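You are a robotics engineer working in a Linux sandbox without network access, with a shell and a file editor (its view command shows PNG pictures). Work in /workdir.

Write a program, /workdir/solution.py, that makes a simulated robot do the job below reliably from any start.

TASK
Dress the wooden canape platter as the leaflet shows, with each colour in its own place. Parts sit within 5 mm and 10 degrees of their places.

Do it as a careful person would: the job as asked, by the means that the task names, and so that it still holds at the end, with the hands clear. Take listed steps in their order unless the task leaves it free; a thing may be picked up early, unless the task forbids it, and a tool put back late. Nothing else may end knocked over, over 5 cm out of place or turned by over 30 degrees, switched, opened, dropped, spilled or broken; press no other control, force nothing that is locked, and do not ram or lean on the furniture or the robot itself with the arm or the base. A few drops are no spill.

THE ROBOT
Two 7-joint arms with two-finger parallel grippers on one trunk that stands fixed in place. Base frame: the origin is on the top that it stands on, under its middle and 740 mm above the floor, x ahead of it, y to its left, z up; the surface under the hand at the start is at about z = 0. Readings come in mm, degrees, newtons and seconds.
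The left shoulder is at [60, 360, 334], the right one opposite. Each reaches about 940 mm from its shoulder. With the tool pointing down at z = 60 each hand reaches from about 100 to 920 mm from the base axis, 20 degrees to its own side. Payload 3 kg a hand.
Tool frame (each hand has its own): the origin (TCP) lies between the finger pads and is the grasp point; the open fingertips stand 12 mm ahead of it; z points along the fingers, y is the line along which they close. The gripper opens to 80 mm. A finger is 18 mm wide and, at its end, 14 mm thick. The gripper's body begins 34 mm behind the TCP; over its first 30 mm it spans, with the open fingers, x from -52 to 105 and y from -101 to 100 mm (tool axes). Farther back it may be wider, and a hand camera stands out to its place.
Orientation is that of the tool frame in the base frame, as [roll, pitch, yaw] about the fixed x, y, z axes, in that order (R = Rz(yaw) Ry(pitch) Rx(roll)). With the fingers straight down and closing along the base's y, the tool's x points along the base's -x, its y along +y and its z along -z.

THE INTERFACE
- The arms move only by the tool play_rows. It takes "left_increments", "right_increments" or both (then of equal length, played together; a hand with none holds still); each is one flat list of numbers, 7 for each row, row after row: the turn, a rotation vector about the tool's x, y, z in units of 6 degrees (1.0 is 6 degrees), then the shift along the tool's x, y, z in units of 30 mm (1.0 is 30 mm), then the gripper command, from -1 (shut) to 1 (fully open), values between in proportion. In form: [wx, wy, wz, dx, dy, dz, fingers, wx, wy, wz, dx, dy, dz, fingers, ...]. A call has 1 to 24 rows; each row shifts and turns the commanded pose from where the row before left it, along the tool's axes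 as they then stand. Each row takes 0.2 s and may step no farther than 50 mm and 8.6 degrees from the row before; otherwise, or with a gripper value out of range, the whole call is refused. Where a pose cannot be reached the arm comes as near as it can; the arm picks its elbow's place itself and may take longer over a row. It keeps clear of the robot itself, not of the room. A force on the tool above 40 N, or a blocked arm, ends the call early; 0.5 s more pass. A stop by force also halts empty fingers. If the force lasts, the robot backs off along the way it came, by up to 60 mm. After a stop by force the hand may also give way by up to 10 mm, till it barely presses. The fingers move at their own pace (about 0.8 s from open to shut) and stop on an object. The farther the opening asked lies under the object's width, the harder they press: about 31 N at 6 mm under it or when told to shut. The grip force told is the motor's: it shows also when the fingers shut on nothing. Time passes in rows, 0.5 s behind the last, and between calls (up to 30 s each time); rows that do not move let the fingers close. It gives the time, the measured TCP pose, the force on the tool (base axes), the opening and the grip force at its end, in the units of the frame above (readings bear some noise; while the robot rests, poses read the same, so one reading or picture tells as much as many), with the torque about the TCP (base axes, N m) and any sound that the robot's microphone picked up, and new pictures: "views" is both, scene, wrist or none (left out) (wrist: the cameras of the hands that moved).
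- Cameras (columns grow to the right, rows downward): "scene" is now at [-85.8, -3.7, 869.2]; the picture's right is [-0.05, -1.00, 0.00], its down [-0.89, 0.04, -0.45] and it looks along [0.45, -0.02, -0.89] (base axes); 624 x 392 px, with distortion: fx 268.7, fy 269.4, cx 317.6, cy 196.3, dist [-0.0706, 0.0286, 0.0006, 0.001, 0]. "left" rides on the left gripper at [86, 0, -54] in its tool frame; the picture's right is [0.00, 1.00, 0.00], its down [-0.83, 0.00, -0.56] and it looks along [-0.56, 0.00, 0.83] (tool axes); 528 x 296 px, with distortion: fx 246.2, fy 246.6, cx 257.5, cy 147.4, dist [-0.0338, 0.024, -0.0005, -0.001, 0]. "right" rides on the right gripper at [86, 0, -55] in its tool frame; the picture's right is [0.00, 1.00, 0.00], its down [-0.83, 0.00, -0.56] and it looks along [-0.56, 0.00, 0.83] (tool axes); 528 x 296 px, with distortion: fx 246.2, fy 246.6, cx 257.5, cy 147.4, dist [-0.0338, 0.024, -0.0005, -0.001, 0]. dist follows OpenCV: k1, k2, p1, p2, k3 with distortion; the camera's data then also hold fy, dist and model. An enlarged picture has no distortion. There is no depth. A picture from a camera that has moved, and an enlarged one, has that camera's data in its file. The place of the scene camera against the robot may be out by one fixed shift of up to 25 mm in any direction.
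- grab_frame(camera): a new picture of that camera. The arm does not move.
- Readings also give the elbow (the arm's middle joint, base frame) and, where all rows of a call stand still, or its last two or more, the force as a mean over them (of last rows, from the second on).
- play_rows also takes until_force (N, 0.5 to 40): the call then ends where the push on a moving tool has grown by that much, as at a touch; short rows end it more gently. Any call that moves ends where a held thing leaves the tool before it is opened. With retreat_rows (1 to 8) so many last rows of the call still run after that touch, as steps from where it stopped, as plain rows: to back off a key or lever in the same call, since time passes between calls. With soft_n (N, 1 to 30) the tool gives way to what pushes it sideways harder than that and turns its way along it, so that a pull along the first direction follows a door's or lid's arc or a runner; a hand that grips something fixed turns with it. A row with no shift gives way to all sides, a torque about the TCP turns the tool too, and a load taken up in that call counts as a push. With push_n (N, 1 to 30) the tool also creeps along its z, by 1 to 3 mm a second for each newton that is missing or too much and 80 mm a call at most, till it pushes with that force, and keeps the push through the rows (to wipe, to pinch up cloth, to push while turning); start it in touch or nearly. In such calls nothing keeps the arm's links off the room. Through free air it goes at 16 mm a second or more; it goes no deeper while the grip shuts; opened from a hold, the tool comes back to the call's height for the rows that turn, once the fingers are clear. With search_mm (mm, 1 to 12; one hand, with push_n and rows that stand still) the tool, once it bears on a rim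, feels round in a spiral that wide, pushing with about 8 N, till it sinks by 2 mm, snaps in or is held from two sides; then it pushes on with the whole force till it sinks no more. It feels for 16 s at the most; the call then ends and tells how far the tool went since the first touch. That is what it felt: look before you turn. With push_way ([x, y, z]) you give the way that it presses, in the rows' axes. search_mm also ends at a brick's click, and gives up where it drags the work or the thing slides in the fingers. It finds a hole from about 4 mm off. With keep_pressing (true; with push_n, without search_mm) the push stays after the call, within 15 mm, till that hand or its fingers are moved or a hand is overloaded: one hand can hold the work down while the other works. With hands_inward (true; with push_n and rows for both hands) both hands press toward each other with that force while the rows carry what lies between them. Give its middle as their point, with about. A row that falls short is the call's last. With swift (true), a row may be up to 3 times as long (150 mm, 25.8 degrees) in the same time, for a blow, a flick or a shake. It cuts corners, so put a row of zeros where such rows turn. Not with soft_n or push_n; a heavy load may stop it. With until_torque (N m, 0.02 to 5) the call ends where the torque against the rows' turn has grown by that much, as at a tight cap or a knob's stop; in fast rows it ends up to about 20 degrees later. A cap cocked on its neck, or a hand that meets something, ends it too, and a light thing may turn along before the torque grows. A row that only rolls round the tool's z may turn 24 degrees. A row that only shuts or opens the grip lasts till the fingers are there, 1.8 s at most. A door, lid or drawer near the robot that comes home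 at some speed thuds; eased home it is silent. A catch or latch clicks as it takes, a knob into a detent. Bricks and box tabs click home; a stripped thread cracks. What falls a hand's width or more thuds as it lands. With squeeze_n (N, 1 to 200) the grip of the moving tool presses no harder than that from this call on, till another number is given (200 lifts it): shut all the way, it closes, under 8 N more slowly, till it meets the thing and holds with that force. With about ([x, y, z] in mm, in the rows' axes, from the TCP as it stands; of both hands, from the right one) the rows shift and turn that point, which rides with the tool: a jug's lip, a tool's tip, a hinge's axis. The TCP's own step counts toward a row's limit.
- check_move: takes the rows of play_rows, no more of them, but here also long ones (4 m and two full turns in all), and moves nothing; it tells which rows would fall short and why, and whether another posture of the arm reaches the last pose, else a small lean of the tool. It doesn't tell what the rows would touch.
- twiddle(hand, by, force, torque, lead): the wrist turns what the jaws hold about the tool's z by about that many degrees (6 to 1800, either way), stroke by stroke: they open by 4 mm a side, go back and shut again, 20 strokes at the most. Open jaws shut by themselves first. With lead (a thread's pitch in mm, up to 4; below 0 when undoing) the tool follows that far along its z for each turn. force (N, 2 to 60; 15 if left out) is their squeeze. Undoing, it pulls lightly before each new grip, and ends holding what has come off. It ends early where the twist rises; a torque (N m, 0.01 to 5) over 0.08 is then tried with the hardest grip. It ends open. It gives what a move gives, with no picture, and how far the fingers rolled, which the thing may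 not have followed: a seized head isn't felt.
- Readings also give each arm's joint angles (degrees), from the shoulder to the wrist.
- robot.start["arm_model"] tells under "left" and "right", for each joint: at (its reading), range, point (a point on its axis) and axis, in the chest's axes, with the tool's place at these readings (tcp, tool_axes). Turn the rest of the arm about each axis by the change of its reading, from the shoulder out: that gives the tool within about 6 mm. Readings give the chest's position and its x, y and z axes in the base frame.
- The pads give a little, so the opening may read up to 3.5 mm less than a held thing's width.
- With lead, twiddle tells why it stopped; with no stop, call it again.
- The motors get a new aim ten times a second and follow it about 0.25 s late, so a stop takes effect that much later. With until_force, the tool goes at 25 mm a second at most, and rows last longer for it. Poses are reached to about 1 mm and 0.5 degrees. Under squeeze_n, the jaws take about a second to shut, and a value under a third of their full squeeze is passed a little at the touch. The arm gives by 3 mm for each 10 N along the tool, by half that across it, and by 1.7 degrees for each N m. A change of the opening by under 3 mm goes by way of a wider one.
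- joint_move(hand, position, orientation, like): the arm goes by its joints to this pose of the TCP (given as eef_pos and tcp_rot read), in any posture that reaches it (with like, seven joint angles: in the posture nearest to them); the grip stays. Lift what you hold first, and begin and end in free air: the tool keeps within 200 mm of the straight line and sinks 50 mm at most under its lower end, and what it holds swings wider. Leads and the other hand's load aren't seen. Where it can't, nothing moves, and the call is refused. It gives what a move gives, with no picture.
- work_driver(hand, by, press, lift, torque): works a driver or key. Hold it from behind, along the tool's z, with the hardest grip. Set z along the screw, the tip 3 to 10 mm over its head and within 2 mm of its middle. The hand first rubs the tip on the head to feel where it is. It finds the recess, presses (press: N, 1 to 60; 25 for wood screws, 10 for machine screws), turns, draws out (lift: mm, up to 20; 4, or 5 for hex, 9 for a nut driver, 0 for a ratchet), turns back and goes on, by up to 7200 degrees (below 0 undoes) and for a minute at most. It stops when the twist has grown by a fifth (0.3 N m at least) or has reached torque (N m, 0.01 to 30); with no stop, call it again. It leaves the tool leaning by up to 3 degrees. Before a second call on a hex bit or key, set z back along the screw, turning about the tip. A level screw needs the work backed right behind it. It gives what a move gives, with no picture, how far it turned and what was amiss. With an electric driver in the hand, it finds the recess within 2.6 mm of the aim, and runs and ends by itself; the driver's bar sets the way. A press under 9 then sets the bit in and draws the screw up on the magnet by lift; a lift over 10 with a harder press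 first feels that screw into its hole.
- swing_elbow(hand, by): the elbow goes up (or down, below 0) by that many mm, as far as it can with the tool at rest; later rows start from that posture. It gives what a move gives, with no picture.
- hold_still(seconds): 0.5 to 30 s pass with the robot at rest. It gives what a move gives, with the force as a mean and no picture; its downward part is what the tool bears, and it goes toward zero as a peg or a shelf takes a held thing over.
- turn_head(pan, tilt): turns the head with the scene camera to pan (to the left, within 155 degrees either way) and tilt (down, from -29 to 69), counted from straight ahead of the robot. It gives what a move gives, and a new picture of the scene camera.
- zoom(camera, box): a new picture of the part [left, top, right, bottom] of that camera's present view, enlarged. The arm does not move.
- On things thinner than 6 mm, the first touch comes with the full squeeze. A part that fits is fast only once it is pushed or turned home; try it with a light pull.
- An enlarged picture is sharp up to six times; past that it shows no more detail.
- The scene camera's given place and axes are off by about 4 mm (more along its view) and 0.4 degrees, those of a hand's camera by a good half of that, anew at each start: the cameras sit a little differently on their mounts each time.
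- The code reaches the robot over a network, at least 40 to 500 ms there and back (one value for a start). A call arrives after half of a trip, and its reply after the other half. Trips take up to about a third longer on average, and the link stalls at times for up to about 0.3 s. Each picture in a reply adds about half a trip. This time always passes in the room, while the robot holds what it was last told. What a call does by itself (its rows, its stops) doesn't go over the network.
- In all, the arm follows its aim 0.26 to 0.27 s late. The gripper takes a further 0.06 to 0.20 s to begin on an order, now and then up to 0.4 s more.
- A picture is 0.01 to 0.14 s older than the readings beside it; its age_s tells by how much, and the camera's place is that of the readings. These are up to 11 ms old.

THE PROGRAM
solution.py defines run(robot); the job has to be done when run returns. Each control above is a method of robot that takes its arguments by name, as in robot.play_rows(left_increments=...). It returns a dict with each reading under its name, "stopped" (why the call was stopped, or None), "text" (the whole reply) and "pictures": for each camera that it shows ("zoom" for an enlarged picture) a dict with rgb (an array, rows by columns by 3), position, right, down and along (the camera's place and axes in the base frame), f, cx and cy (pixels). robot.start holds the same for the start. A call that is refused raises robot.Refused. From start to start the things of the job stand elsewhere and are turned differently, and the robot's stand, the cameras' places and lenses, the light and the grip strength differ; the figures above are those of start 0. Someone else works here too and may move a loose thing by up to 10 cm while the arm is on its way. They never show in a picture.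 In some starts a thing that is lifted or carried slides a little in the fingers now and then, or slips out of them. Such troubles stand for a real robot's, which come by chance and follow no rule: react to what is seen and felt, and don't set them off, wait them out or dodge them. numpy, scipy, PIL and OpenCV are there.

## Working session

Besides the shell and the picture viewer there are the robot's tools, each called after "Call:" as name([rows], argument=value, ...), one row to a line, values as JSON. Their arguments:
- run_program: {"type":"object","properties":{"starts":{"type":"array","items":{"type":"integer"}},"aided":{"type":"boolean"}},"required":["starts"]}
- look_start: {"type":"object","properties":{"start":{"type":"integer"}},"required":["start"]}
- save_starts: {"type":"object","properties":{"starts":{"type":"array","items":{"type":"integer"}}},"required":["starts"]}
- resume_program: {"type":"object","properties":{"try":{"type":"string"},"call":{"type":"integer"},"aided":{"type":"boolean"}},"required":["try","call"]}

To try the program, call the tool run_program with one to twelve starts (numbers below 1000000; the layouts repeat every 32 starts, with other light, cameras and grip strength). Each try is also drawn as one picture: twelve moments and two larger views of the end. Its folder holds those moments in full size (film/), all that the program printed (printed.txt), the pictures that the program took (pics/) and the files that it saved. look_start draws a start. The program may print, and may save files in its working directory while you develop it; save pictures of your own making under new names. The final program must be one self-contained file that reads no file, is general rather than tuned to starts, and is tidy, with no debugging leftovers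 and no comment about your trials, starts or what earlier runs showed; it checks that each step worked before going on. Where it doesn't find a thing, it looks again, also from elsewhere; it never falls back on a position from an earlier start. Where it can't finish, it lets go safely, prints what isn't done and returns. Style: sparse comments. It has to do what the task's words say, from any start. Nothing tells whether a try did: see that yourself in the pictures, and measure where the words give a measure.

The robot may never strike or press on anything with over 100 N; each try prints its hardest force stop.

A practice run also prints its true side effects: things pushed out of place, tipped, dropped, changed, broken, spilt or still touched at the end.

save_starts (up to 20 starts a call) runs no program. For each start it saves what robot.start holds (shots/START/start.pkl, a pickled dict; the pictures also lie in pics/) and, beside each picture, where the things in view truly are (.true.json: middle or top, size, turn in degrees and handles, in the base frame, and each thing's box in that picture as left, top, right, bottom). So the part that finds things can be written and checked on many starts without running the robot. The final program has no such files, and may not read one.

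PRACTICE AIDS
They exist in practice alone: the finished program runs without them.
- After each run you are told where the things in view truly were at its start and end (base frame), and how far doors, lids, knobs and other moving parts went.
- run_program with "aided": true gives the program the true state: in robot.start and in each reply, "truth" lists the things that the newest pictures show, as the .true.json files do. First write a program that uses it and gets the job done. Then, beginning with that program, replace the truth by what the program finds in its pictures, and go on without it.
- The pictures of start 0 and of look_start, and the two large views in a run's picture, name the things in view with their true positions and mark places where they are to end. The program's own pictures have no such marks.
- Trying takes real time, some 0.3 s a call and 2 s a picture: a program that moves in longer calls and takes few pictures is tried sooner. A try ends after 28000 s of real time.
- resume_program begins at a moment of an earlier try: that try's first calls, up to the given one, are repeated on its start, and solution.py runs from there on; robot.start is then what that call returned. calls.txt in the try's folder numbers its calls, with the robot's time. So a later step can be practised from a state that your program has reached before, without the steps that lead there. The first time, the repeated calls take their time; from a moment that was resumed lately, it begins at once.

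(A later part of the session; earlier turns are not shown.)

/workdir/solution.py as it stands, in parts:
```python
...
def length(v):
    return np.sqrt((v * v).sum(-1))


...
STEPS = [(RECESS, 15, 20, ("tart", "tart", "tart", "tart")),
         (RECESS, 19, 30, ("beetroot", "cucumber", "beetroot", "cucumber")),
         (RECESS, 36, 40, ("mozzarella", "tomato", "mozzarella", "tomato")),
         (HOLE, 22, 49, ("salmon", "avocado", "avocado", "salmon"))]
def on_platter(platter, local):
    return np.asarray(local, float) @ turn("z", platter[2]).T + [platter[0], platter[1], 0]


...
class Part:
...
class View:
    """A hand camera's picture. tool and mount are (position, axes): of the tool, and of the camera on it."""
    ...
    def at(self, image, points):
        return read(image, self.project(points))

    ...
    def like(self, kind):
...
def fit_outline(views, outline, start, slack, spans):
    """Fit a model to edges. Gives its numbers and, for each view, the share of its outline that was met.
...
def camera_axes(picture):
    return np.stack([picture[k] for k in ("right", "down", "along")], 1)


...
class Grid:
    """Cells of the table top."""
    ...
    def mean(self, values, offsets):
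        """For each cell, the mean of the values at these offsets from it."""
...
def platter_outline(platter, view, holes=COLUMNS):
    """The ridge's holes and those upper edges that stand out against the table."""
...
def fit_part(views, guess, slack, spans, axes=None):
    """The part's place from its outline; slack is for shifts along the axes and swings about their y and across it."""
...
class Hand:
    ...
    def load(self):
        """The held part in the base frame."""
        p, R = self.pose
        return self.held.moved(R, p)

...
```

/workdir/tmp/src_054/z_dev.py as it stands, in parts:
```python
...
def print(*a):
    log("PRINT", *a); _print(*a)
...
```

```bash
cd /workdir && cat src/h_plan.py src/h_q_grasp.py | grep -v '^ *note('
```

```text
# ---------------------------------------------------------------- planning one arm's moves

class Planner:
    """Postures and ways for one arm, while the other stands still in the posture idle."""

    def __init__(self, world, arm, other, idle):
        self.world, self.arm, self.random = world, arm, np.random.default_rng()
        (p,), (R,) = other.pose(idle)
        self.idle = np.r_[other.body(idle)[0], [p + R @ [20, 0, -70]]], np.r_[other.radii, 130]

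    def hand_room(self, p, R, opening, held=None, among=False):
        """The hand's least clearance at each pose; among lets the fingers down into trays and clutter."""
        local = np.vstack([PALM + [0, 0, 0, 1.5], fingers(opening)] + ([held.balls()] if held else []))
        among = (np.arange(len(local)) >= len(PALM)) & among
        return self.world.room(carried(local[:, :3], p, R), local[:, 3], among).min(1)

    def arm_room(self, q):
        """The links' least clearance, and the hand's from the robot, less a margin."""
        body, (p, R) = self.arm.body(q), self.arm.pose(q)
        coarse = np.vstack([PALM[26:], balls([0], [-45, 45], [-8], 22)])
        hand = carried(coarse[:, :3], p, R)
        centres, radii = np.concatenate([body, hand], 1), np.r_[self.arm.radii, coarse[:, 3]]
        apart = length(centres[:, :, None] - self.idle[0]) - radii[:, None] - self.idle[1]
        rooms = [self.world.room(body[:, 4:], self.arm.radii[4:]).min(1), apart.min((1, 2)) - 20,
                 self.arm.own_room(body, hand, coarse[:, 3])]
        return np.min(rooms, 0) - 10

    def strain(self, q):
        """How awkward each posture is; infinite at a joint's limit."""
        spare = np.minimum(q - self.arm.low - [35, 45, 20, 12, 0, 25, 0], self.arm.high - [35, 0, 20, 0, 0, 0, 0] - q)
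        twist = ((q[:, [0, 2, 4]] / [130, 100, 100]) ** 2).sum(1)
        return np.where(spare.min(1) > 4, 2 * np.exp(-spare / 10).sum(1) + twist, np.inf)

    def postures(self, p, R, near, tries=3, rise=0):
        """The best posture for each tool pose and its cost; it must be able to rise from there."""
        count, arm = len(p), self.arm
        seeds = self.random.normal([0, 15, 0, 120, 0, 55, 0], [50, 35, 60, 15, 60, 25, 0], (tries, count, 7))
        seeds[0] = [0, 15, 0, 120, 0, 55, 0]
        bearing = np.degrees(np.arctan2(p[:, 1] - arm.points[0, 1], p[:, 0] - arm.points[0, 0]))
        seeds[..., 0] += np.sign(arm.axes[0, 2]) * bearing - seeds[..., 2] * 0.6
        seeds, p, R = seeds.reshape(-1, 7), np.tile(p, (tries, 1)), np.tile(R, (tries, 1, 1))
        left = arm.pose(seeds)[1].transpose(0, 2, 1) @ R
        roll = np.degrees(np.arctan2(left[:, 1, 0] - left[:, 0, 1], left[:, 0, 0] + left[:, 1, 1]))
        middle = (arm.low[6] + arm.high[6]) / 2
        seeds[:, 6] = (np.sign(arm.axes[6] @ arm.tool[:, 2]) * roll - middle + 180) % 360 - 180 + middle
        q, reached = arm.solve(p, R, np.clip(seeds, arm.low + 5, arm.high - 5), rounds=22, ease=0.25)
        cost = np.where(reached, self.strain(q) + length(q - near) / 150, np.inf)
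        for lift in {0, rise}:
            good = np.isfinite(cost)
            if good.any():
                there, reached = arm.solve(p[good] + lift * UP, R[good], q[good], rounds=4)
                room = self.arm_room(there)
                usable = reached & (room > 0) & np.isfinite(self.strain(there)) & (np.abs(there - q[good]).max(1) < 30)
                cost[good] += np.where(usable, np.exp(-room / 15), np.inf)
        best = cost.reshape(tries, count).argmin(0) * count + np.arange(count)
        return q[best], cost[best]

    def way(self, start, goal, opening, held):
        """Postures that lead from start to goal in straight joint moves, or None."""
        def room(q):
            return np.minimum(self.arm_room(q) + 8, self.hand_room(*self.arm.pose(q), opening, held))

        def free(q):
            needed = np.minimum(at_ends[0] - 2 + length(q - start) / 3, at_ends[1] - 2 + length(q - goal) / 3)
            return room(q) >= np.minimum(needed, 25)

        def passable(a, b):
            return free(np.linspace(a, b, int(length(b - a) / 2.5) + 2)).all()

        ends = np.array([start, goal])
        at_ends = room(ends)
        if passable(start, goal):
            return [goal]
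        both = np.vstack([ends, ends, ends, ends, ends.mean(0), ends.mean(0)])
        p, R = self.arm.pose(both)
        raised = self.arm.solve(p + np.array([40, 40, 100, 100, 200, 200, 350, 350, 80, 200])[:, None] * UP, R, both, 10)[0]
        for spread in (15, 35, 60):
            blend = self.random.random((80, 1))
            extra = raised[2] * blend + raised[3] * (1 - blend) + self.random.normal(0, spread, (80, 7))
            nodes = np.clip(np.vstack([raised, PARKED, extra]), self.arm.low + 4, self.arm.high - 4)
            nodes = np.vstack([ends, nodes[free(nodes) & np.isfinite(self.strain(nodes))]])
            spans, known = length(nodes[:, None] - nodes) + 20, set()
            for _ in range(120):
                total, before = dijkstra(spans, indices=0, return_predecessors=True)
                if np.isinf(total[1]):
                    break
                chain = [1]
                while chain[-1]:
                    chain.append(before[chain[-1]])
                for a, b in zip(chain, chain[1:]):
                    if (a, b) not in known and not passable(nodes[a], nodes[b]):
                        spans[a, b] = spans[b, a] = 0
                        break
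                    known.add((a, b))
                else:
                    return list(nodes[chain[-2::-1]])
        return None

    def looks(self, target, distance, mount, near, tries, wanted=None, right=np.zeros(3), unlike=np.zeros(3)):
        """Postures, best first, in which the camera has the target in sight.

        It is better to have more of wanted in view, the picture's right side toward right,
        and a line of sight well away from the direction unlike.
        """
        frames, costs = [], []
        for lean in (0, 15, 30, 45):
            for bearing in self.random.uniform(0, 60) + np.arange(0, 360, 60 if lean else 360):
                for roll in range(0, 360, 30):
                    frames.append(Rotation.from_rotvec(heading(bearing) * lean, degrees=True).as_matrix() @ turn("z", roll) @ DOWN)
                    costs.append((lean / 22) ** 2)
        frames = np.array(frames)
        costs = costs - 15 * frames[:, :, 0] @ right + 15 * ramp(frames[:, :, 2] @ unlike, 0.87, 0.97)
        eyes = target - frames @ unit(np.array([0, -0.12, 1])) * distance
        R = frames @ mount[1].T
        p = eyes - R @ mount[0]
        rays = target + (eyes - target)[:, None] * np.linspace(0.04, 0.9, 20)[:, None]
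        hidden = np.any([screen.distance(rays).min(1) < min(screen.distance(target), 5) for screen in self.world.screens()], 0)
        keep = np.flatnonzero(~hidden & (self.hand_room(p, R, 80) > 20))
        if not len(keep):
            return []
        q, cost = self.postures(p[keep], R[keep], near, tries)
        shade = length(rays[keep, :, None] - self.arm.body(q)[:, None]) - self.arm.radii
        idle = length(rays[keep, :, None] - self.idle[0]) - self.idle[1]
        cost += costs[keep] + np.where(np.minimum(shade.min((1, 2)), idle.min((1, 2))) > 10, 0, np.inf)
        if wanted is not None:
            x, y, z = np.einsum("nki,nij->jnk", wanted - eyes[keep, None], frames[keep])
            covered = ((np.abs(x) < z) & (y > -0.57 * z) & (y < 0.3 * z) & (x * x + y * y + z * z < SHARP ** 2)).sum(1)
            cost -= 8 * covered / max(covered.max(), 1)
        return [(cost[k], q[k]) for k in np.argsort(cost)[:4] if np.isfinite(cost[k])]


# ---------------------------------------------------------------- planning a pick and a set-down

HOVER = 65
PAD = 3  # the middle of the pads lies this far ahead of the TCP
TURNS = turn("z", np.arange(0, 360, 10)[:, None])
DETOUR = 14  # the cost of putting a part aside and taking it up anew
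FUTILE = 40  # the cost of a pose like one that has failed
STROKE = 33  # a fingertip goes this far to roll a part half as far


@dataclass(order=True)
class Hold:
    """How the fingers take a part: the tool's tilt from its axis, and where the middle of the pads lies."""
    cost: float
    tilt: float
    height: float
    shift: float = 0
    skew: float = 0
    lift: float = 0

    def width(self, part):
        """How wide the part is where the pads meet it."""
        if part.shape == "cone" and self.height < 56:
            return 2 * np.interp(self.height + 9, *part.profile.T)
        return part.width


@dataclass
class Stop:
    """A pose down among the things, and the posture that hovers over it."""
    cost: float
    p: np.ndarray
    R: np.ndarray
    hover: np.ndarray
    opening: float = 0
    width: float = 0
    span: float = 0
    direct: bool = True
    stroke: np.ndarray = None


def standing_hold(part, tilt, shift, lift=0):
    """A hold on a tart, cup or ball with the pads no lower than its place on the platter lets them be."""
    cosine, sine, _ = heading(tilt)
    under = min((9 - shift * sine) / cosine, (9 + shift * cosine * np.sign(sine)) / max(abs(sine), 0.1))
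    lowest = {"tart": 7, "cup": 14, "ball": 6.5}[part.shape]
    return Hold((tilt / 22) ** 2 + 0.6 * abs(shift) + lift, tilt, lowest + under, shift, lift=lift)


def cone_hold(tilt, height, skew):
    """A hold on a lying cone; at a tilt of 80 the tool is upright."""
    return Hold(abs(abs(tilt) - 55) / 30 + (tilt > 0) + abs(height - 56) / 7 + abs(skew) / 4,
                tilt, height, 3 * np.sign(tilt) * (abs(tilt) > 70), skew)


def steady_holds(part):
    """The holds from which a part can go straight into its place, best first."""
    if part.shape == "cone" and part.lying:
        return sorted(cone_hold(*way) for way in lattice([-50, -35, 35, 50, 65, 80, 95, -80], [56, 48, 62], [0, 9, -9]))
    if part.shape == "cone":
        return [Hold(abs(tilt) / 20, tilt, 64) for tilt in (0, 15, -15, -30, 35, -45, 50)]
    ways = lattice([0, 14, -14, -26, 28, 42, -31, 53], [0, 4, -4, 7, -7])
    return sorted(standing_hold(part, tilt, shift) for tilt, shift in ways
                  if not part.lying and not (part.shape == "tart" and (shift or tilt > 45)))


def makeshift_holds(part, between=0):
    """The holds that get a part out of a tight place, or onto its foot, so that it can be taken up anew.

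    between (-1 to 1) adds holds on a cone that lie between the usual ones.
    """
    if part.shape == "cone" and part.lying:
        ways = lattice([-35, -50, -65, -80, -95, -108, 35, 50, 65, 80, 95, 110], [14, 25, 38, 56, 68], [0, 22, -22, 42, -42])
        ways = np.unique(np.vstack([ways, ways + (ways != 0) * [7, 4, 8] * between]), axis=0)
        return [Hold(abs(abs(tilt) - 75) / 15 + abs(height - 50) / 20 + abs(skew) / 8, tilt, height, 0, skew)
                for tilt, height, skew in ways if abs(tilt) < 90 + 0.55 * (height - 14) and (height > 19 or not skew)]
    if part.shape == "cone":
        return steady_holds(part)
    if part.lying:  # the tool leans so that it can right the part by leaning the other way
        fallen = angle(part.axis, UP)
        return [Hold(cost + lift, lean - np.sign(lean) * fallen, part.profile[-1, 0] / 2, lift=lift)
                for cost, lean in ((0, 48), (1, 40), (1, -28), (3, 28), (4, -18), (6, 14), (9, -1), (9, 1))
                for lift in (0, 7, 12) if lift < 10 or fallen > 135]
    ways = lattice([0, 14, -14, -26, 28, 42, -31, 50, 53, 56], [0, 2, 4, -4, 7, -7], [0, 3, 6])
    return [standing_hold(part, tilt, shift, lift) for tilt, shift, lift in ways
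            if not lift or (tilt > 45 and part.shape == "ball" and lift + shift < 9)]


def grips(part, hold):
    """The tool's poses for one hold, from every side that lets it point down."""
    frames = swing(UP, part.axis) @ TURNS
    R = frames @ turn("yx", [hold.tilt, hold.skew]) @ DOWN
    p = part.foot + hold.height * part.axis + hold.shift * frames[:, :, 0] + hold.lift * UP - PAD * R[:, :, 2]
    steep = (R[:, 2, 2] < -0.55) & (np.abs(R[:, 2, 1]) < 0.36)
    p, R = p[steep], R[steep]
    tips = carried(lattice([-9, 9], np.array([-1, 1]) * (hold.width(part) / 2 + 12), [12]), p, R)
    return p + np.maximum(max(part.bottom, part.hidden_under, 0) + 2.5 - tips[..., 2].min(1), 0)[:, None] * UP, R


def in_tool(part, p, R):
    return part.moved(R.T, -R.T @ p)


class Handler(Planner):
    def cramp(self, p, R, opening):
        """The cost of the straight way down to each pose; infinite where the hand would touch something."""
        cost = np.zeros(len(p))
        for was, axes in self.world.blocked:
            alike = (length(p - was) < 20) & (np.abs(R[:, :, 1] @ axes[:, 1]) > 0.96) & (R[:, :, 2] @ axes[:, 2] > 0.98)
            cost += FUTILE * alike
        corner = p + R @ [-52, 0, -34]  # the robot keeps this corner of the gripper well away from the arms' feet
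        tight = np.where(np.hypot(corner[:, 0] - 60, np.abs(corner[:, 1]) - 360) > 102, 0, np.inf)
        for lift in (0, 7, 20, 35, 50):
            free = np.isfinite(tight)
            room = self.hand_room(p[free] + lift * UP, R[free], opening, among=True)
            tight[free] = np.maximum(tight[free], np.where(room > 0.5, 5 * np.exp(-room / 4) * (lift > 0), np.inf))
        room, beside = ((self.world.from_low(carried(local[:, :3], p, R), self.world.from_clutter, top) - local[:, 3]).min(1)
                        for local, top in ((fingers(opening), CLUTTER), (PALM, CLUTTER / 2)))
        cost += 25 * ramp(beside, 18, 8)  # a thing with a wide top reaches out beyond its place on the map
        return cost + tight + 3 * ramp(room, 8, 2) + 5 * np.maximum(1 - room, 0)

    def best_stop(self, p, R, costs, near, limit=np.inf, **details):
        """The cheapest of these poses that the arm can take, if it costs less than limit; details has a row for each pose."""
        best, order = None, np.argsort(costs)
        for some in np.split(order, range(36, len(order), 36)):
            some = some[costs[some] + 1 < limit]
            if not len(some):
                break
            q, cost = self.postures(p[some], R[some], near, tries=max(3, 24 // len(some)), rise=HOVER)
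            cost += costs[some]
            k, j = cost.argmin(), some[cost.argmin()]
            if cost[k] < limit:
                hover = self.arm.solve(p[j:j + 1] + HOVER * UP, R[j:j + 1], q[k:k + 1], 8)[0][0]
                best, limit = Stop(cost[k], p[j], R[j], hover, **{name: rows[j] for name, rows in details.items()}), cost[k]
        return best

    def pick_up(self, part, holds, near, rough=None, limit=np.inf):
        """The best stop for any of these holds; rough tells how uneven the ground looks at given points."""
        poses = [grips(part, hold) for hold in holds]
        p, R = (np.concatenate(column) for column in zip(*poses))
        prices, widths, skews = np.repeat([(hold.cost, hold.width(part), np.radians(abs(hold.skew))) for hold in holds],
                                          [len(pose[0]) for pose in poses], 0).T
        spans = (widths + 18 * np.sin(skews)) / np.cos(skews)
        costs, openings = np.full(len(p), np.inf), np.zeros(len(p))
        for span in np.unique(spans):
            some, usable = np.flatnonzero(spans == span), np.minimum(span + np.array([8, 15, 24]), 80)
            tight = np.array([self.cramp(p[some], R[some], opening) for opening in usable])
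            tight[1:, np.isinf(tight[0])] = np.inf
            for cost, opening in zip(tight, usable if rough else ()):
                across = opening / 2 + np.array([0, 5, 10, 15])
                tips = carried(lattice([-9, -3, 3, 9], np.r_[across, -across], [12]), p[some], R[some])
                from_rim, low = self.world.from_rim(tips), tips[..., 2] < TRAY + 1
                beyond_rim = from_rim * self.world.from_rim(part.middle) < 0
                cost += (rough(tips) * (1 + 5 * low * ramp(np.abs(from_rim), 14, 9))).mean(1) + 5 * (low & beyond_rim).any(1)
            costs[some], openings[some] = tight.min(0), usable[tight.argmin(0)]
        return self.best_stop(p, R, costs + prices + 10 * R[:, 2, 1] ** 2, near, limit, opening=openings, width=widths, span=spans)

    def set_down(self, held, R, middle, rim, near):
        """The best pose, turned from R in plan, that puts the held part's middle there or as little above as can be.

        The fingertips stay above the height rim, so that they drag nothing along as they open.
        """
        R, opening = TURNS @ R, held.width + 11
        p, costs = middle - R @ held.middle, np.full(len(R), np.inf)
        tips = carried(lattice([-9, 9], [-opening / 2 - 14, opening / 2 + 14], [12]), p, R)
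        least = max(rim + 2.5 - tips[..., 2].min(), 0)
        for drop in least + np.array([0, 1, 2, 3.5]):
            left = np.isinf(costs)
            p[left, 2] = (middle - R[left] @ held.middle)[:, 2] + drop
            costs[left] = self.cramp(p[left], R[left], opening) + (drop / 2) ** 2
        return self.best_stop(p, R, costs, near, opening=np.full(len(R), opening))

    def deliver(self, held, target, near):
        return self.set_down(held, swing(held.axis, UP), target.middle, target.hidden_under, near)

    def transfer(self, part, target, near, rough=None):
        """The best stop for picking up a part that is meant for target, with the cost of the whole way; or None."""
        best, limit = None, 2 * DETOUR
        for hold in steady_holds(part):
            first = hold.cost + 2.5 < limit and self.pick_up(part, [hold], near, rough, limit - 1)
            if first:
                second = self.deliver(in_tool(part, first.p, first.R), target, first.hover)
                if second and first.cost + second.cost < limit:
                    limit = first.cost + second.cost
                    best = replace(first, cost=limit)
        if limit > DETOUR + 2:
            holds = makeshift_holds(part, self.random.uniform(-1, 1, 3) * (part.kind in self.world.tumbled))
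            first = self.pick_up(part, holds, near, rough, limit - DETOUR if best else np.inf)
            if first:
                return replace(first, cost=first.cost + DETOUR, direct=False)
        return best

    def amid(self, loose):
        """This planner in a world with other loose parts."""
        twin = copy(self)
        twin.world = copy(self.world)
        twin.world.loose = loose
        return twin

    def roll(self, part, near):
        """The best stop, in the middle of a fingertip's stroke, for rolling or dragging a part toward open ground; or None."""
        height = 62 if part.shape == "cone" else part.profile[-1, 0] / 2
        radius = np.interp(height, *part.profile.T)
        top = part.foot + height * part.axis + (radius if part.rolls else height) * UP
        reaches = {"tart": [0, -10, -16, -19], "cup": [12, 4, -3], "ball": [9, 4], "cone": [12.5]}[part.shape]  # past its middle
        sides = np.array([-97, 97] if part.shape == "cone" else [-90, 90]) + np.degrees(np.arctan2(part.axis[1], part.axis[0]))
        rest, options = self.amid([other for other in self.world.loose if other is not part]), []
        for bearing in sides if part.lying else np.arange(0, 360, 15):
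            way = heading(bearing)
            gain = np.diff(rest.world.openness(np.array([top, top + way * STROKE / 2]))[1])[0]
            for quarter, tilt, reach in lattice([0, 90, 180, 270], np.linspace(-29, 58, 13), reaches) if gain > 2 else ():
                R = turn("yz", [tilt, bearing + quarter]) @ DOWN
                tip = lattice([-9, 9], [-14, 14], [12]) @ R.T
                lowest = tip[tip[:, 2] < tip[:, 2].min() + 1]
                behind = ((lowest.mean(0) - lowest) @ way).max()
                cost = (tilt / 30) ** 2 + (reaches[0] - reach - gain) / 4
                options.append((top + (behind - reach) * way - lowest.mean(0), R, STROKE * way, cost))
        if not options:
            return None
        p, R, strokes, costs = map(np.array, zip(*options))
        costs += rest.cramp(p - 2 * UP, R, 0) / 2 + rest.cramp(p + strokes - 2 * UP, R, 0) / 4
        return self.best_stop(p + strokes / 2, R, costs, near, stroke=strokes)

    def aside(self, held, R, near):
        """A stop that puts the held part on bare table, well clear of everything and not far from the platter.

        The tool leans as in R, or as nearly so as the table lets it.
        """
        world, spots, hand = self.world, self.world.grid.points[::3, ::3].reshape(-1, 3), np.vstack([PALM, fingers(60)])
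        ease = Rotation.from_rotvec(3 * unit(np.cross(R[:, 2], -UP)), degrees=True).as_matrix()
        while R[2, 2] > -0.9 and (hand[:, :3] @ R[2] - hand[:, 3]).min() < held.moved(R, np.zeros(3)).bottom + 1:
            R = ease @ R
        part = held.moved(R, np.zeros(3))
        clear, worth = world.openness(spots)
        worth -= 0.12 * length(spots - [*world.platter[:2], 0]) + 0.2 * np.maximum(240 - spots[:, 0], 0)
        worth[clear < length(part.middle - part.foot) + 22] = -FAR
        for _ in range(8):
            k = worth.argmax()
            stop = worth[k] > -FAR and self.set_down(held, R, spots[k] + (part.middle[2] - part.bottom) * UP, 0, near)
            if stop:
                return stop
            worth[length(spots - spots[k]) < 70] = -FAR
        raise Trouble("there is no free spot on the table")
```

```bash
cd /workdir && cat src/i_hand.py | grep -v '^ *note('; for r in runs/054_*; do echo $r; grep -iE "thud|sound" $r/calls.txt | head -3; done; head -5 runs/054_start864/calls.txt | cut -c1-200
```

```text
# ---------------------------------------------------------------- moving and looking

PARKED = np.array([0.0, -34, 0, 109, 0, 120, 0])
SQUEEZE = 10


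class Trouble(Exception):
    """A step did not work out."""


class NoWay(Trouble):
    """The arm cannot get there; nothing has happened."""


class Slipped(Trouble):
    def __init__(self, text, place):
        super().__init__(text)
        self.place = place * [1, 1, 0]


class Link:
    """The robot and its latest readings."""

    def __init__(self, robot):
        self.robot, self.state = robot, robot.start

    def ask(self, control, **arguments):
        try:
            return getattr(self.robot, control)(**arguments)
        except self.robot.Refused as refusal:
            raise NoWay(f"{control} was refused: {refusal}") from None

    def call(self, control, **arguments):
        self.state = self.ask(control, **arguments)
        return self.state["stopped"]


class Hand:
    def __init__(self, link, name):
        self.link, self.name, self.arm = link, name, Arm(link.state, name)
        self.grip, self.held, self.taken, self.tint = 80.0, None, None, None
        self.mount = camera_mount(link.state["pictures"][name], self.pose, self.opening)

    @property
    def pose(self):
        angles = self.link.state[f"{self.name}_tcp_rot"]
        return np.array(self.link.state[f"{self.name}_eef_pos"]), turn("xyz", angles)

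    @property
    def joints(self):
        return np.array(self.link.state[f"{self.name}_joint angles"])

    @property
    def opening(self):
        return self.link.state[f"{self.name}_opening"]

    @property
    def parked(self):
        return length(self.pose[0] - self.arm.pose(PARKED)[0][0]) < 15

    @property
    def load(self):
        """The held part in the base frame."""
        p, R = self.pose
        return self.held.moved(R, p)

    def move(self, control, **arguments):
        """Tells why the move was stopped, if it was. A part that has only shifted in the fingers counts as held."""
        stopped = self.link.call(control, **arguments)
        if self.held and stopped and "left the tool" in stopped:
            self.link.call("hold_still", seconds=1.5)
        if self.held and self.opening < 5:
            kind, self.held = self.held.kind, None
            raise Slipped(f"the {kind} slipped out of the fingers", self.pose[0])
        return stopped

    def rows(self, rows, **options):
        flat = [float(value) for row in rows for value in (*row, self.grip / 40 - 1)]
        return self.move("play_rows", **{f"{self.name}_increments": flat}, **options)

    def line(self, p, R=None, step=20, **options):
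        """Move straight to a pose; tells why the move was stopped, if it was."""
        here, axes = self.pose
        spin = np.zeros(3) if R is None else Rotation.from_matrix(axes.T @ R).as_rotvec(degrees=True)
        count = int(min(max(length(p - here) / step, length(spin) / 5) + 1, 24))
        rows = []
        for _ in range(count):
            rows.append([*(spin / count / 6), *((p - here) @ axes / count / 30)])
            axes = axes @ Rotation.from_rotvec(spin / count, degrees=True).as_matrix()
        return self.rows(rows, **options)

    def rise(self, by, step=20):
        if stopped := self.line(self.pose[0] + by * UP, step=step):
            raise Trouble(stopped)

    def set_fingers(self, opening):
        if abs(min(opening, 80) - self.grip) > 0.5:
            self.grip = min(opening, 80)
            self.rows([np.zeros(6)] * 2, squeeze_n=SQUEEZE)

    def joint_move(self, goal):
        """Go straight through joint space, in steps short enough to leave the robot no other way."""
        start = self.joints
        if np.abs(goal - start).max() < 0.3:
            return
        for q in np.linspace(start, goal, int(np.abs((goal - start) / [40, 40, 50, 40, 70, 70, 120]).max()) + 2)[1:]:
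            (p,), (R,) = self.arm.pose(q)
            try:
                stopped = self.move("joint_move", hand=self.name, position=p.tolist(), like=q.tolist(),
                                    orientation=Rotation.from_matrix(R).as_euler("xyz", degrees=True).tolist())
            except NoWay:  # rows go where the robot refuses to plan by its joints
                poses = zip(*self.arm.pose(np.linspace(self.joints, q, 6)[1:]))
                stopped = next(filter(None, (self.line(*pose) for pose in poses)), None)
                if not stopped and length(self.pose[0] - p) > 6:
                    raise
            if stopped:
                raise Trouble(stopped)

    def view(self):
        picture = self.link.ask("grab_frame", camera=self.name)["pictures"][self.name]
        view = View(picture, self.pose, self.opening, self.mount, self.tint)
        if self.tint is None:
            self.tint = view.tint
        return view

    def enlarged(self, view, point, radius):
        """An enlarged picture of what lies around a point in this hand's present view."""
        middle, half = view.project(point), radius * view.focal / length(view.position - point)
        box = np.clip([middle - half, middle + half], 0, view.open.shape[::-1]).astype(int)
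        picture = self.link.ask("zoom", camera=self.name, box=box.ravel().tolist())["pictures"]["zoom"]
        return View(picture, self.pose, self.opening, (self.mount[0], self.pose[1].T @ camera_axes(picture)), self.tint)
runs/054_start864
runs/054_start866
runs/054_start867
runs/054_start868
runs/054_start870
runs/054_start875
runs/054_start880
runs/054_start882
runs/054_start886
runs/054_start887
runs/054_start889
runs/054_start892
1 2.5 s play_rows
2 4.0 s joint_move
3 6.3 s joint_move
4 8.3 s play_rows
5 10.2 s joint_move
```

```bash
cd /workdir && cat > tmp/m16.py <<'E'
import glob, json, sys, numpy as np, cv2
sys.path.insert(0, '/workdir')
import solution as S
P={864:(390,0,-90),867:(390,50,-90),870:(354,-350,-92),875:(381,10,-87),882:(390,0,-103),886:(390,-200,-90),889:(412,12,-93),892:(273,-105,58),866:(390,-100,-90),868:(348,28,-176),880:(390,-100,-90),887:(378,-93,-96)}
for n,pl in P.items():
    f=sorted(glob.glob(f'/workdir/runs/054_start{n}/pics/*.png'))[-1]
    pic=json.load(open(f[:-4]+'.json')); pic={k:(np.array(v) if isinstance(v,list) else v) for k,v in pic.items()}
    pic['rgb']=cv2.imread(f)[...,::-1].copy()
    axes=S.camera_axes(pic)
    m=(np.array([86.,0,-54]),np.array([[0,1,0],[-.83,0,-.56],[-.56,0,.83]]).T)
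    R=axes@np.linalg.inv(m[1]); tool=(pic['position']-R@m[0],R)
    v=S.View(pic,tool,80,m,None)
    fit,_=S.fit_outline([v],lambda p,w:S.platter_outline(p,w,[]),pl,[8,8,3],[8,4,2])
    out=[]
    for x,kind in zip(S.COLUMNS,S.STEPS[3][3]):
        t=S.Part(kind,S.on_platter(fit,(x,S.HOLE,22)),hidden_under=49)
        s=S.fit_part([v],t,[4,4,.2,.1,.1],[8,4,2])
        out.append(f"{kind[:3]} {S.length((s.middle-t.middle)[:2]):.1f}mm (fit {s.score:.2f})")
    print(n,*out,sep='  ')
E
python tmp/m16.py; rm -rf __pycache__; cmp solution.py tmp/final_054.py && echo "solution.py is the version that was run"
```

```text
864  sal 3.3mm (fit 0.76)  avo 3.3mm (fit 0.67)  avo 4.2mm (fit 0.76)  sal 4.9mm (fit 0.76)
867  sal 0.5mm (fit 0.76)  avo 0.7mm (fit 0.81)  avo 1.1mm (fit 0.86)  sal 2.5mm (fit 0.86)
870  sal 0.7mm (fit 0.57)  avo 1.3mm (fit 0.95)  avo 1.0mm (fit 0.86)  sal 1.6mm (fit 0.83)
875  sal 5.0mm (fit 0.63)  avo 6.3mm (fit 0.57)  avo 4.9mm (fit 0.90)  sal 5.6mm (fit 0.94)
882  sal 0.4mm (fit 0.79)  avo 1.6mm (fit 0.85)  avo 1.2mm (fit 0.95)  sal 1.5mm (fit 0.89)
886  sal 0.7mm (fit 0.59)  avo 1.2mm (fit 0.90)  avo 0.7mm (fit 0.95)  sal 1.9mm (fit 0.89)
889  sal 0.3mm (fit 0.68)  avo 1.0mm (fit 0.76)  avo 0.5mm (fit 0.90)  sal 0.0mm (fit 0.88)
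892  sal 2.0mm (fit 0.76)  avo 2.1mm (fit 0.72)  avo 2.8mm (fit 0.65)  sal 5.0mm (fit 0.69)
866  sal 0.9mm (fit 0.59)  avo 1.3mm (fit 0.81)  avo 3.3mm (fit 0.95)  sal 2.3mm (fit 0.92)
868  sal 2.1mm (fit 0.84)  avo 1.2mm (fit 0.76)  avo 0.5mm (fit 0.76)  sal 1.8mm (fit 0.72)
880  sal 0.3mm (fit 0.68)  avo 1.8mm (fit 0.81)  avo 1.6mm (fit 1.00)  sal 2.2mm (fit 0.83)
887  sal 4.0mm (fit 0.74)  avo 2.0mm (fit 0.62)  avo 1.2mm (fit 0.90)  sal 1.9mm (fit 0.88)
solution.py is the version that was run
```

View /workdir/runs/054_start868/film.png

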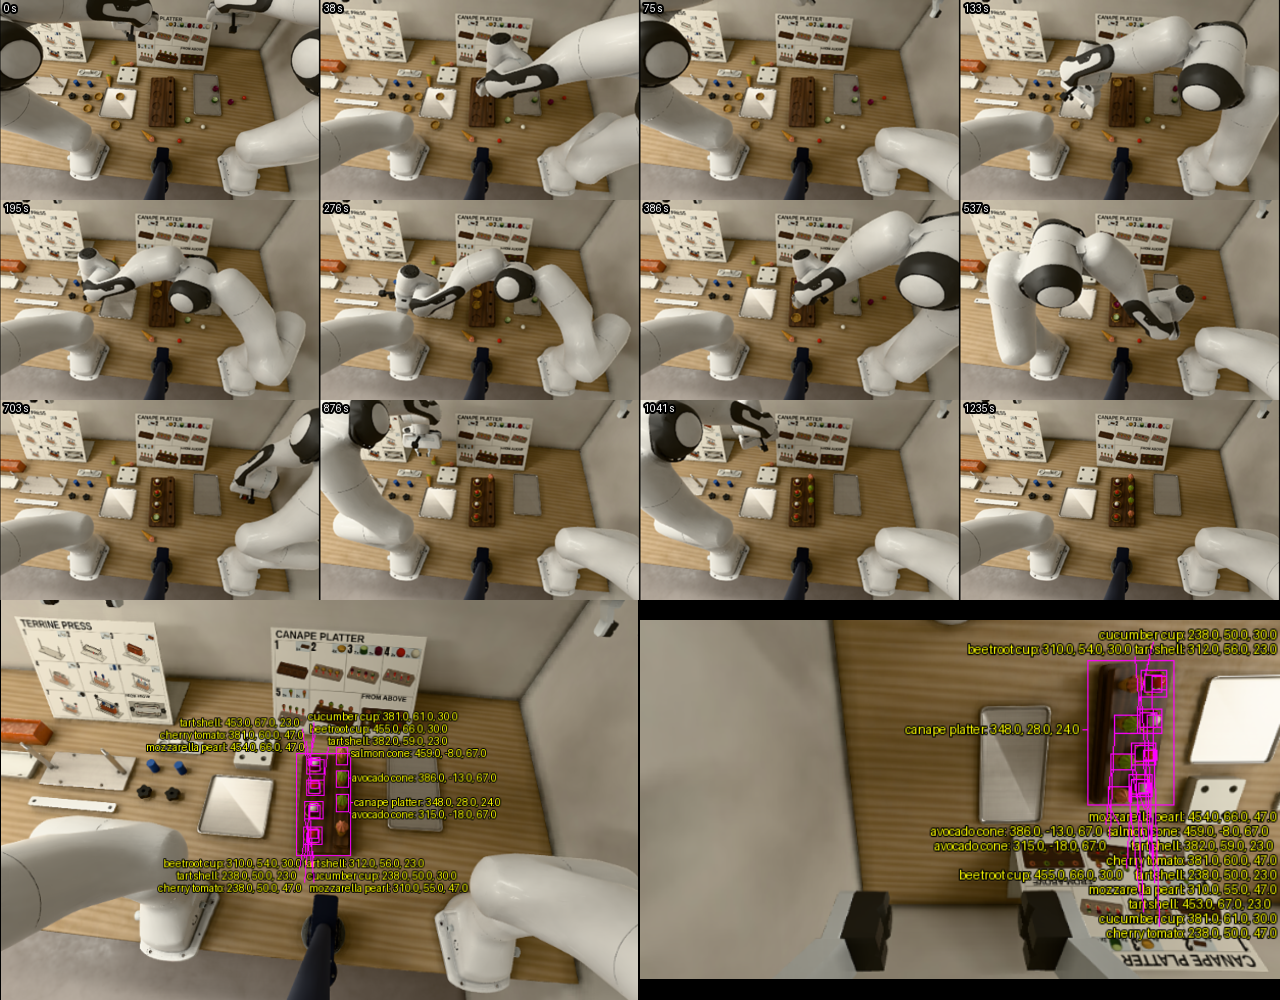

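```bash
cd /workdir && cat > tmp/m16b.py <<'E'
import glob, json, sys, numpy as np, cv2
from scipy import ndimage
sys.path.insert(0, '/workdir')
import solution as S
# platter; true listed cones; true listed tomatoes
P={864:((390,0,-90),[(435,-108),(435,36),(434,-36)]),867:((390,50,-90),[(434,158),(434,86),(434,15)]),
870:((354,-350,-92),[(401,-244),(398,-387),(399,-315)]),875:((381,10,-87),[(419,120),(423,49),(427,-24)]),
882:((390,0,-103),[(457,95),(426,-45),(442,25)]),886:((390,-200,-90),[(435,-308),(435,-164),(434,-236)]),
889:((412,12,-93),[(450,-99),(453,-27),(457,45)]),892:((273,-105,58),[(179,-173),(255,-51),(217,-112)]),
866:((390,-100,-90),[(434,9),(434,-136),(434,-64)]),868:((348,28,-176),[(459,-8),(315,-18),(386,-13)]),
880:((390,-100,-90),[(434,-208),(434,-136),(434,-64)]),887:((378,-93,-96),[(409,-206),(419,-134),(426,-63)])}
for n,(pl,true) in P.items():
    f=sorted(glob.glob(f'/workdir/runs/054_start{n}/pics/*.png'))[-1]
    pic=json.load(open(f[:-4]+'.json')); pic={k:(np.array(v) if isinstance(v,list) else v) for k,v in pic.items()}
    pic['rgb']=cv2.imread(f)[...,::-1].copy()
    m=(np.array([86.,0,-54]),np.array([[0,1,0],[-.83,0,-.56],[-.56,0,.83]]).T)
    R=S.camera_axes(pic)@np.linalg.inv(m[1]); v=S.View(pic,(pic['position']-R@m[0],R),80,m,None)
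    slots,seen=[],[]
    for x,kind in zip(S.COLUMNS,S.STEPS[3][3]):
        c=S.on_platter(pl,(x,S.HOLE,95)); g=S.Grid(c-30,c+30,0.5).points+95*S.UP
        mask=ndimage.binary_fill_holes(ndimage.binary_closing(v.at(v.like(kind).astype(np.float32),g)>0.5,iterations=4))
        mask=ndimage.binary_opening(mask,iterations=4)
        slots.append(complex(*c[:2])); seen.append(complex(*g[mask].mean(0)[:2]))
    slots,seen=np.array(slots),np.array(seen); true=np.array([complex(*t) for t in true])
    idx=[abs(slots-t).argmin() for t in true]; (k,)=set(range(4))-set(idx)
    a,b=np.polyfit(seen[idx],true,1); off=abs(a*seen[k]+b-slots[k])
    print(n,f"unlisted cone's filling {off:.1f} mm from over its hole (lean about {np.degrees(np.arctan(off/73)):.1f} deg); residual of the known three {abs(a*seen[idx]+b-true).max():.1f}")
E
python tmp/m16b.py; rm -rf __pycache__; grep -c "slipped" runs/054_*/printed.txt; cmp solution.py runs/054_start887/solution.py && echo same
```

```text
864 unlisted cone's filling 1.7 mm from over its hole (lean about 1.3 deg); residual of the known three 0.5
867 unlisted cone's filling 1.1 mm from over its hole (lean about 0.9 deg); residual of the known three 0.6
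870 unlisted cone's filling 3.1 mm from over its hole (lean about 2.4 deg); residual of the known three 0.8
875 unlisted cone's filling 0.8 mm from over its hole (lean about 0.6 deg); residual of the known three 0.5
882 unlisted cone's filling 1.0 mm from over its hole (lean about 0.8 deg); residual of the known three 0.1
886 unlisted cone's filling 0.3 mm from over its hole (lean about 0.3 deg); residual of the known three 0.9
889 unlisted cone's filling 1.3 mm from over its hole (lean about 1.0 deg); residual of the known three 0.3
892 unlisted cone's filling 3.2 mm from over its hole (lean about 2.5 deg); residual of the known three 0.1
866 unlisted cone's filling 1.8 mm from over its hole (lean about 1.4 deg); residual of the known three 0.0
868 unlisted cone's filling 1.2 mm from over its hole (lean about 0.9 deg); residual of the known three 0.4
880 unlisted cone's filling 1.2 mm from over its hole (lean about 1.0 deg); residual of the known three 0.3
887 unlisted cone's filling 0.8 mm from over its hole (lean about 0.6 deg); residual of the known three 0.5
runs/054_start864/printed.txt:2
runs/054_start866/printed.txt:0
runs/054_start867/printed.txt:0
runs/054_start868/printed.txt:1
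runs/054_start870/printed.txt:0
runs/054_start875/printed.txt:0
runs/054_start880/printed.txt:0
runs/054_start882/printed.txt:1
runs/054_start886/printed.txt:0
runs/054_start887/printed.txt:2
runs/054_start889/printed.txt:0
runs/054_start892/printed.txt:0
same
```

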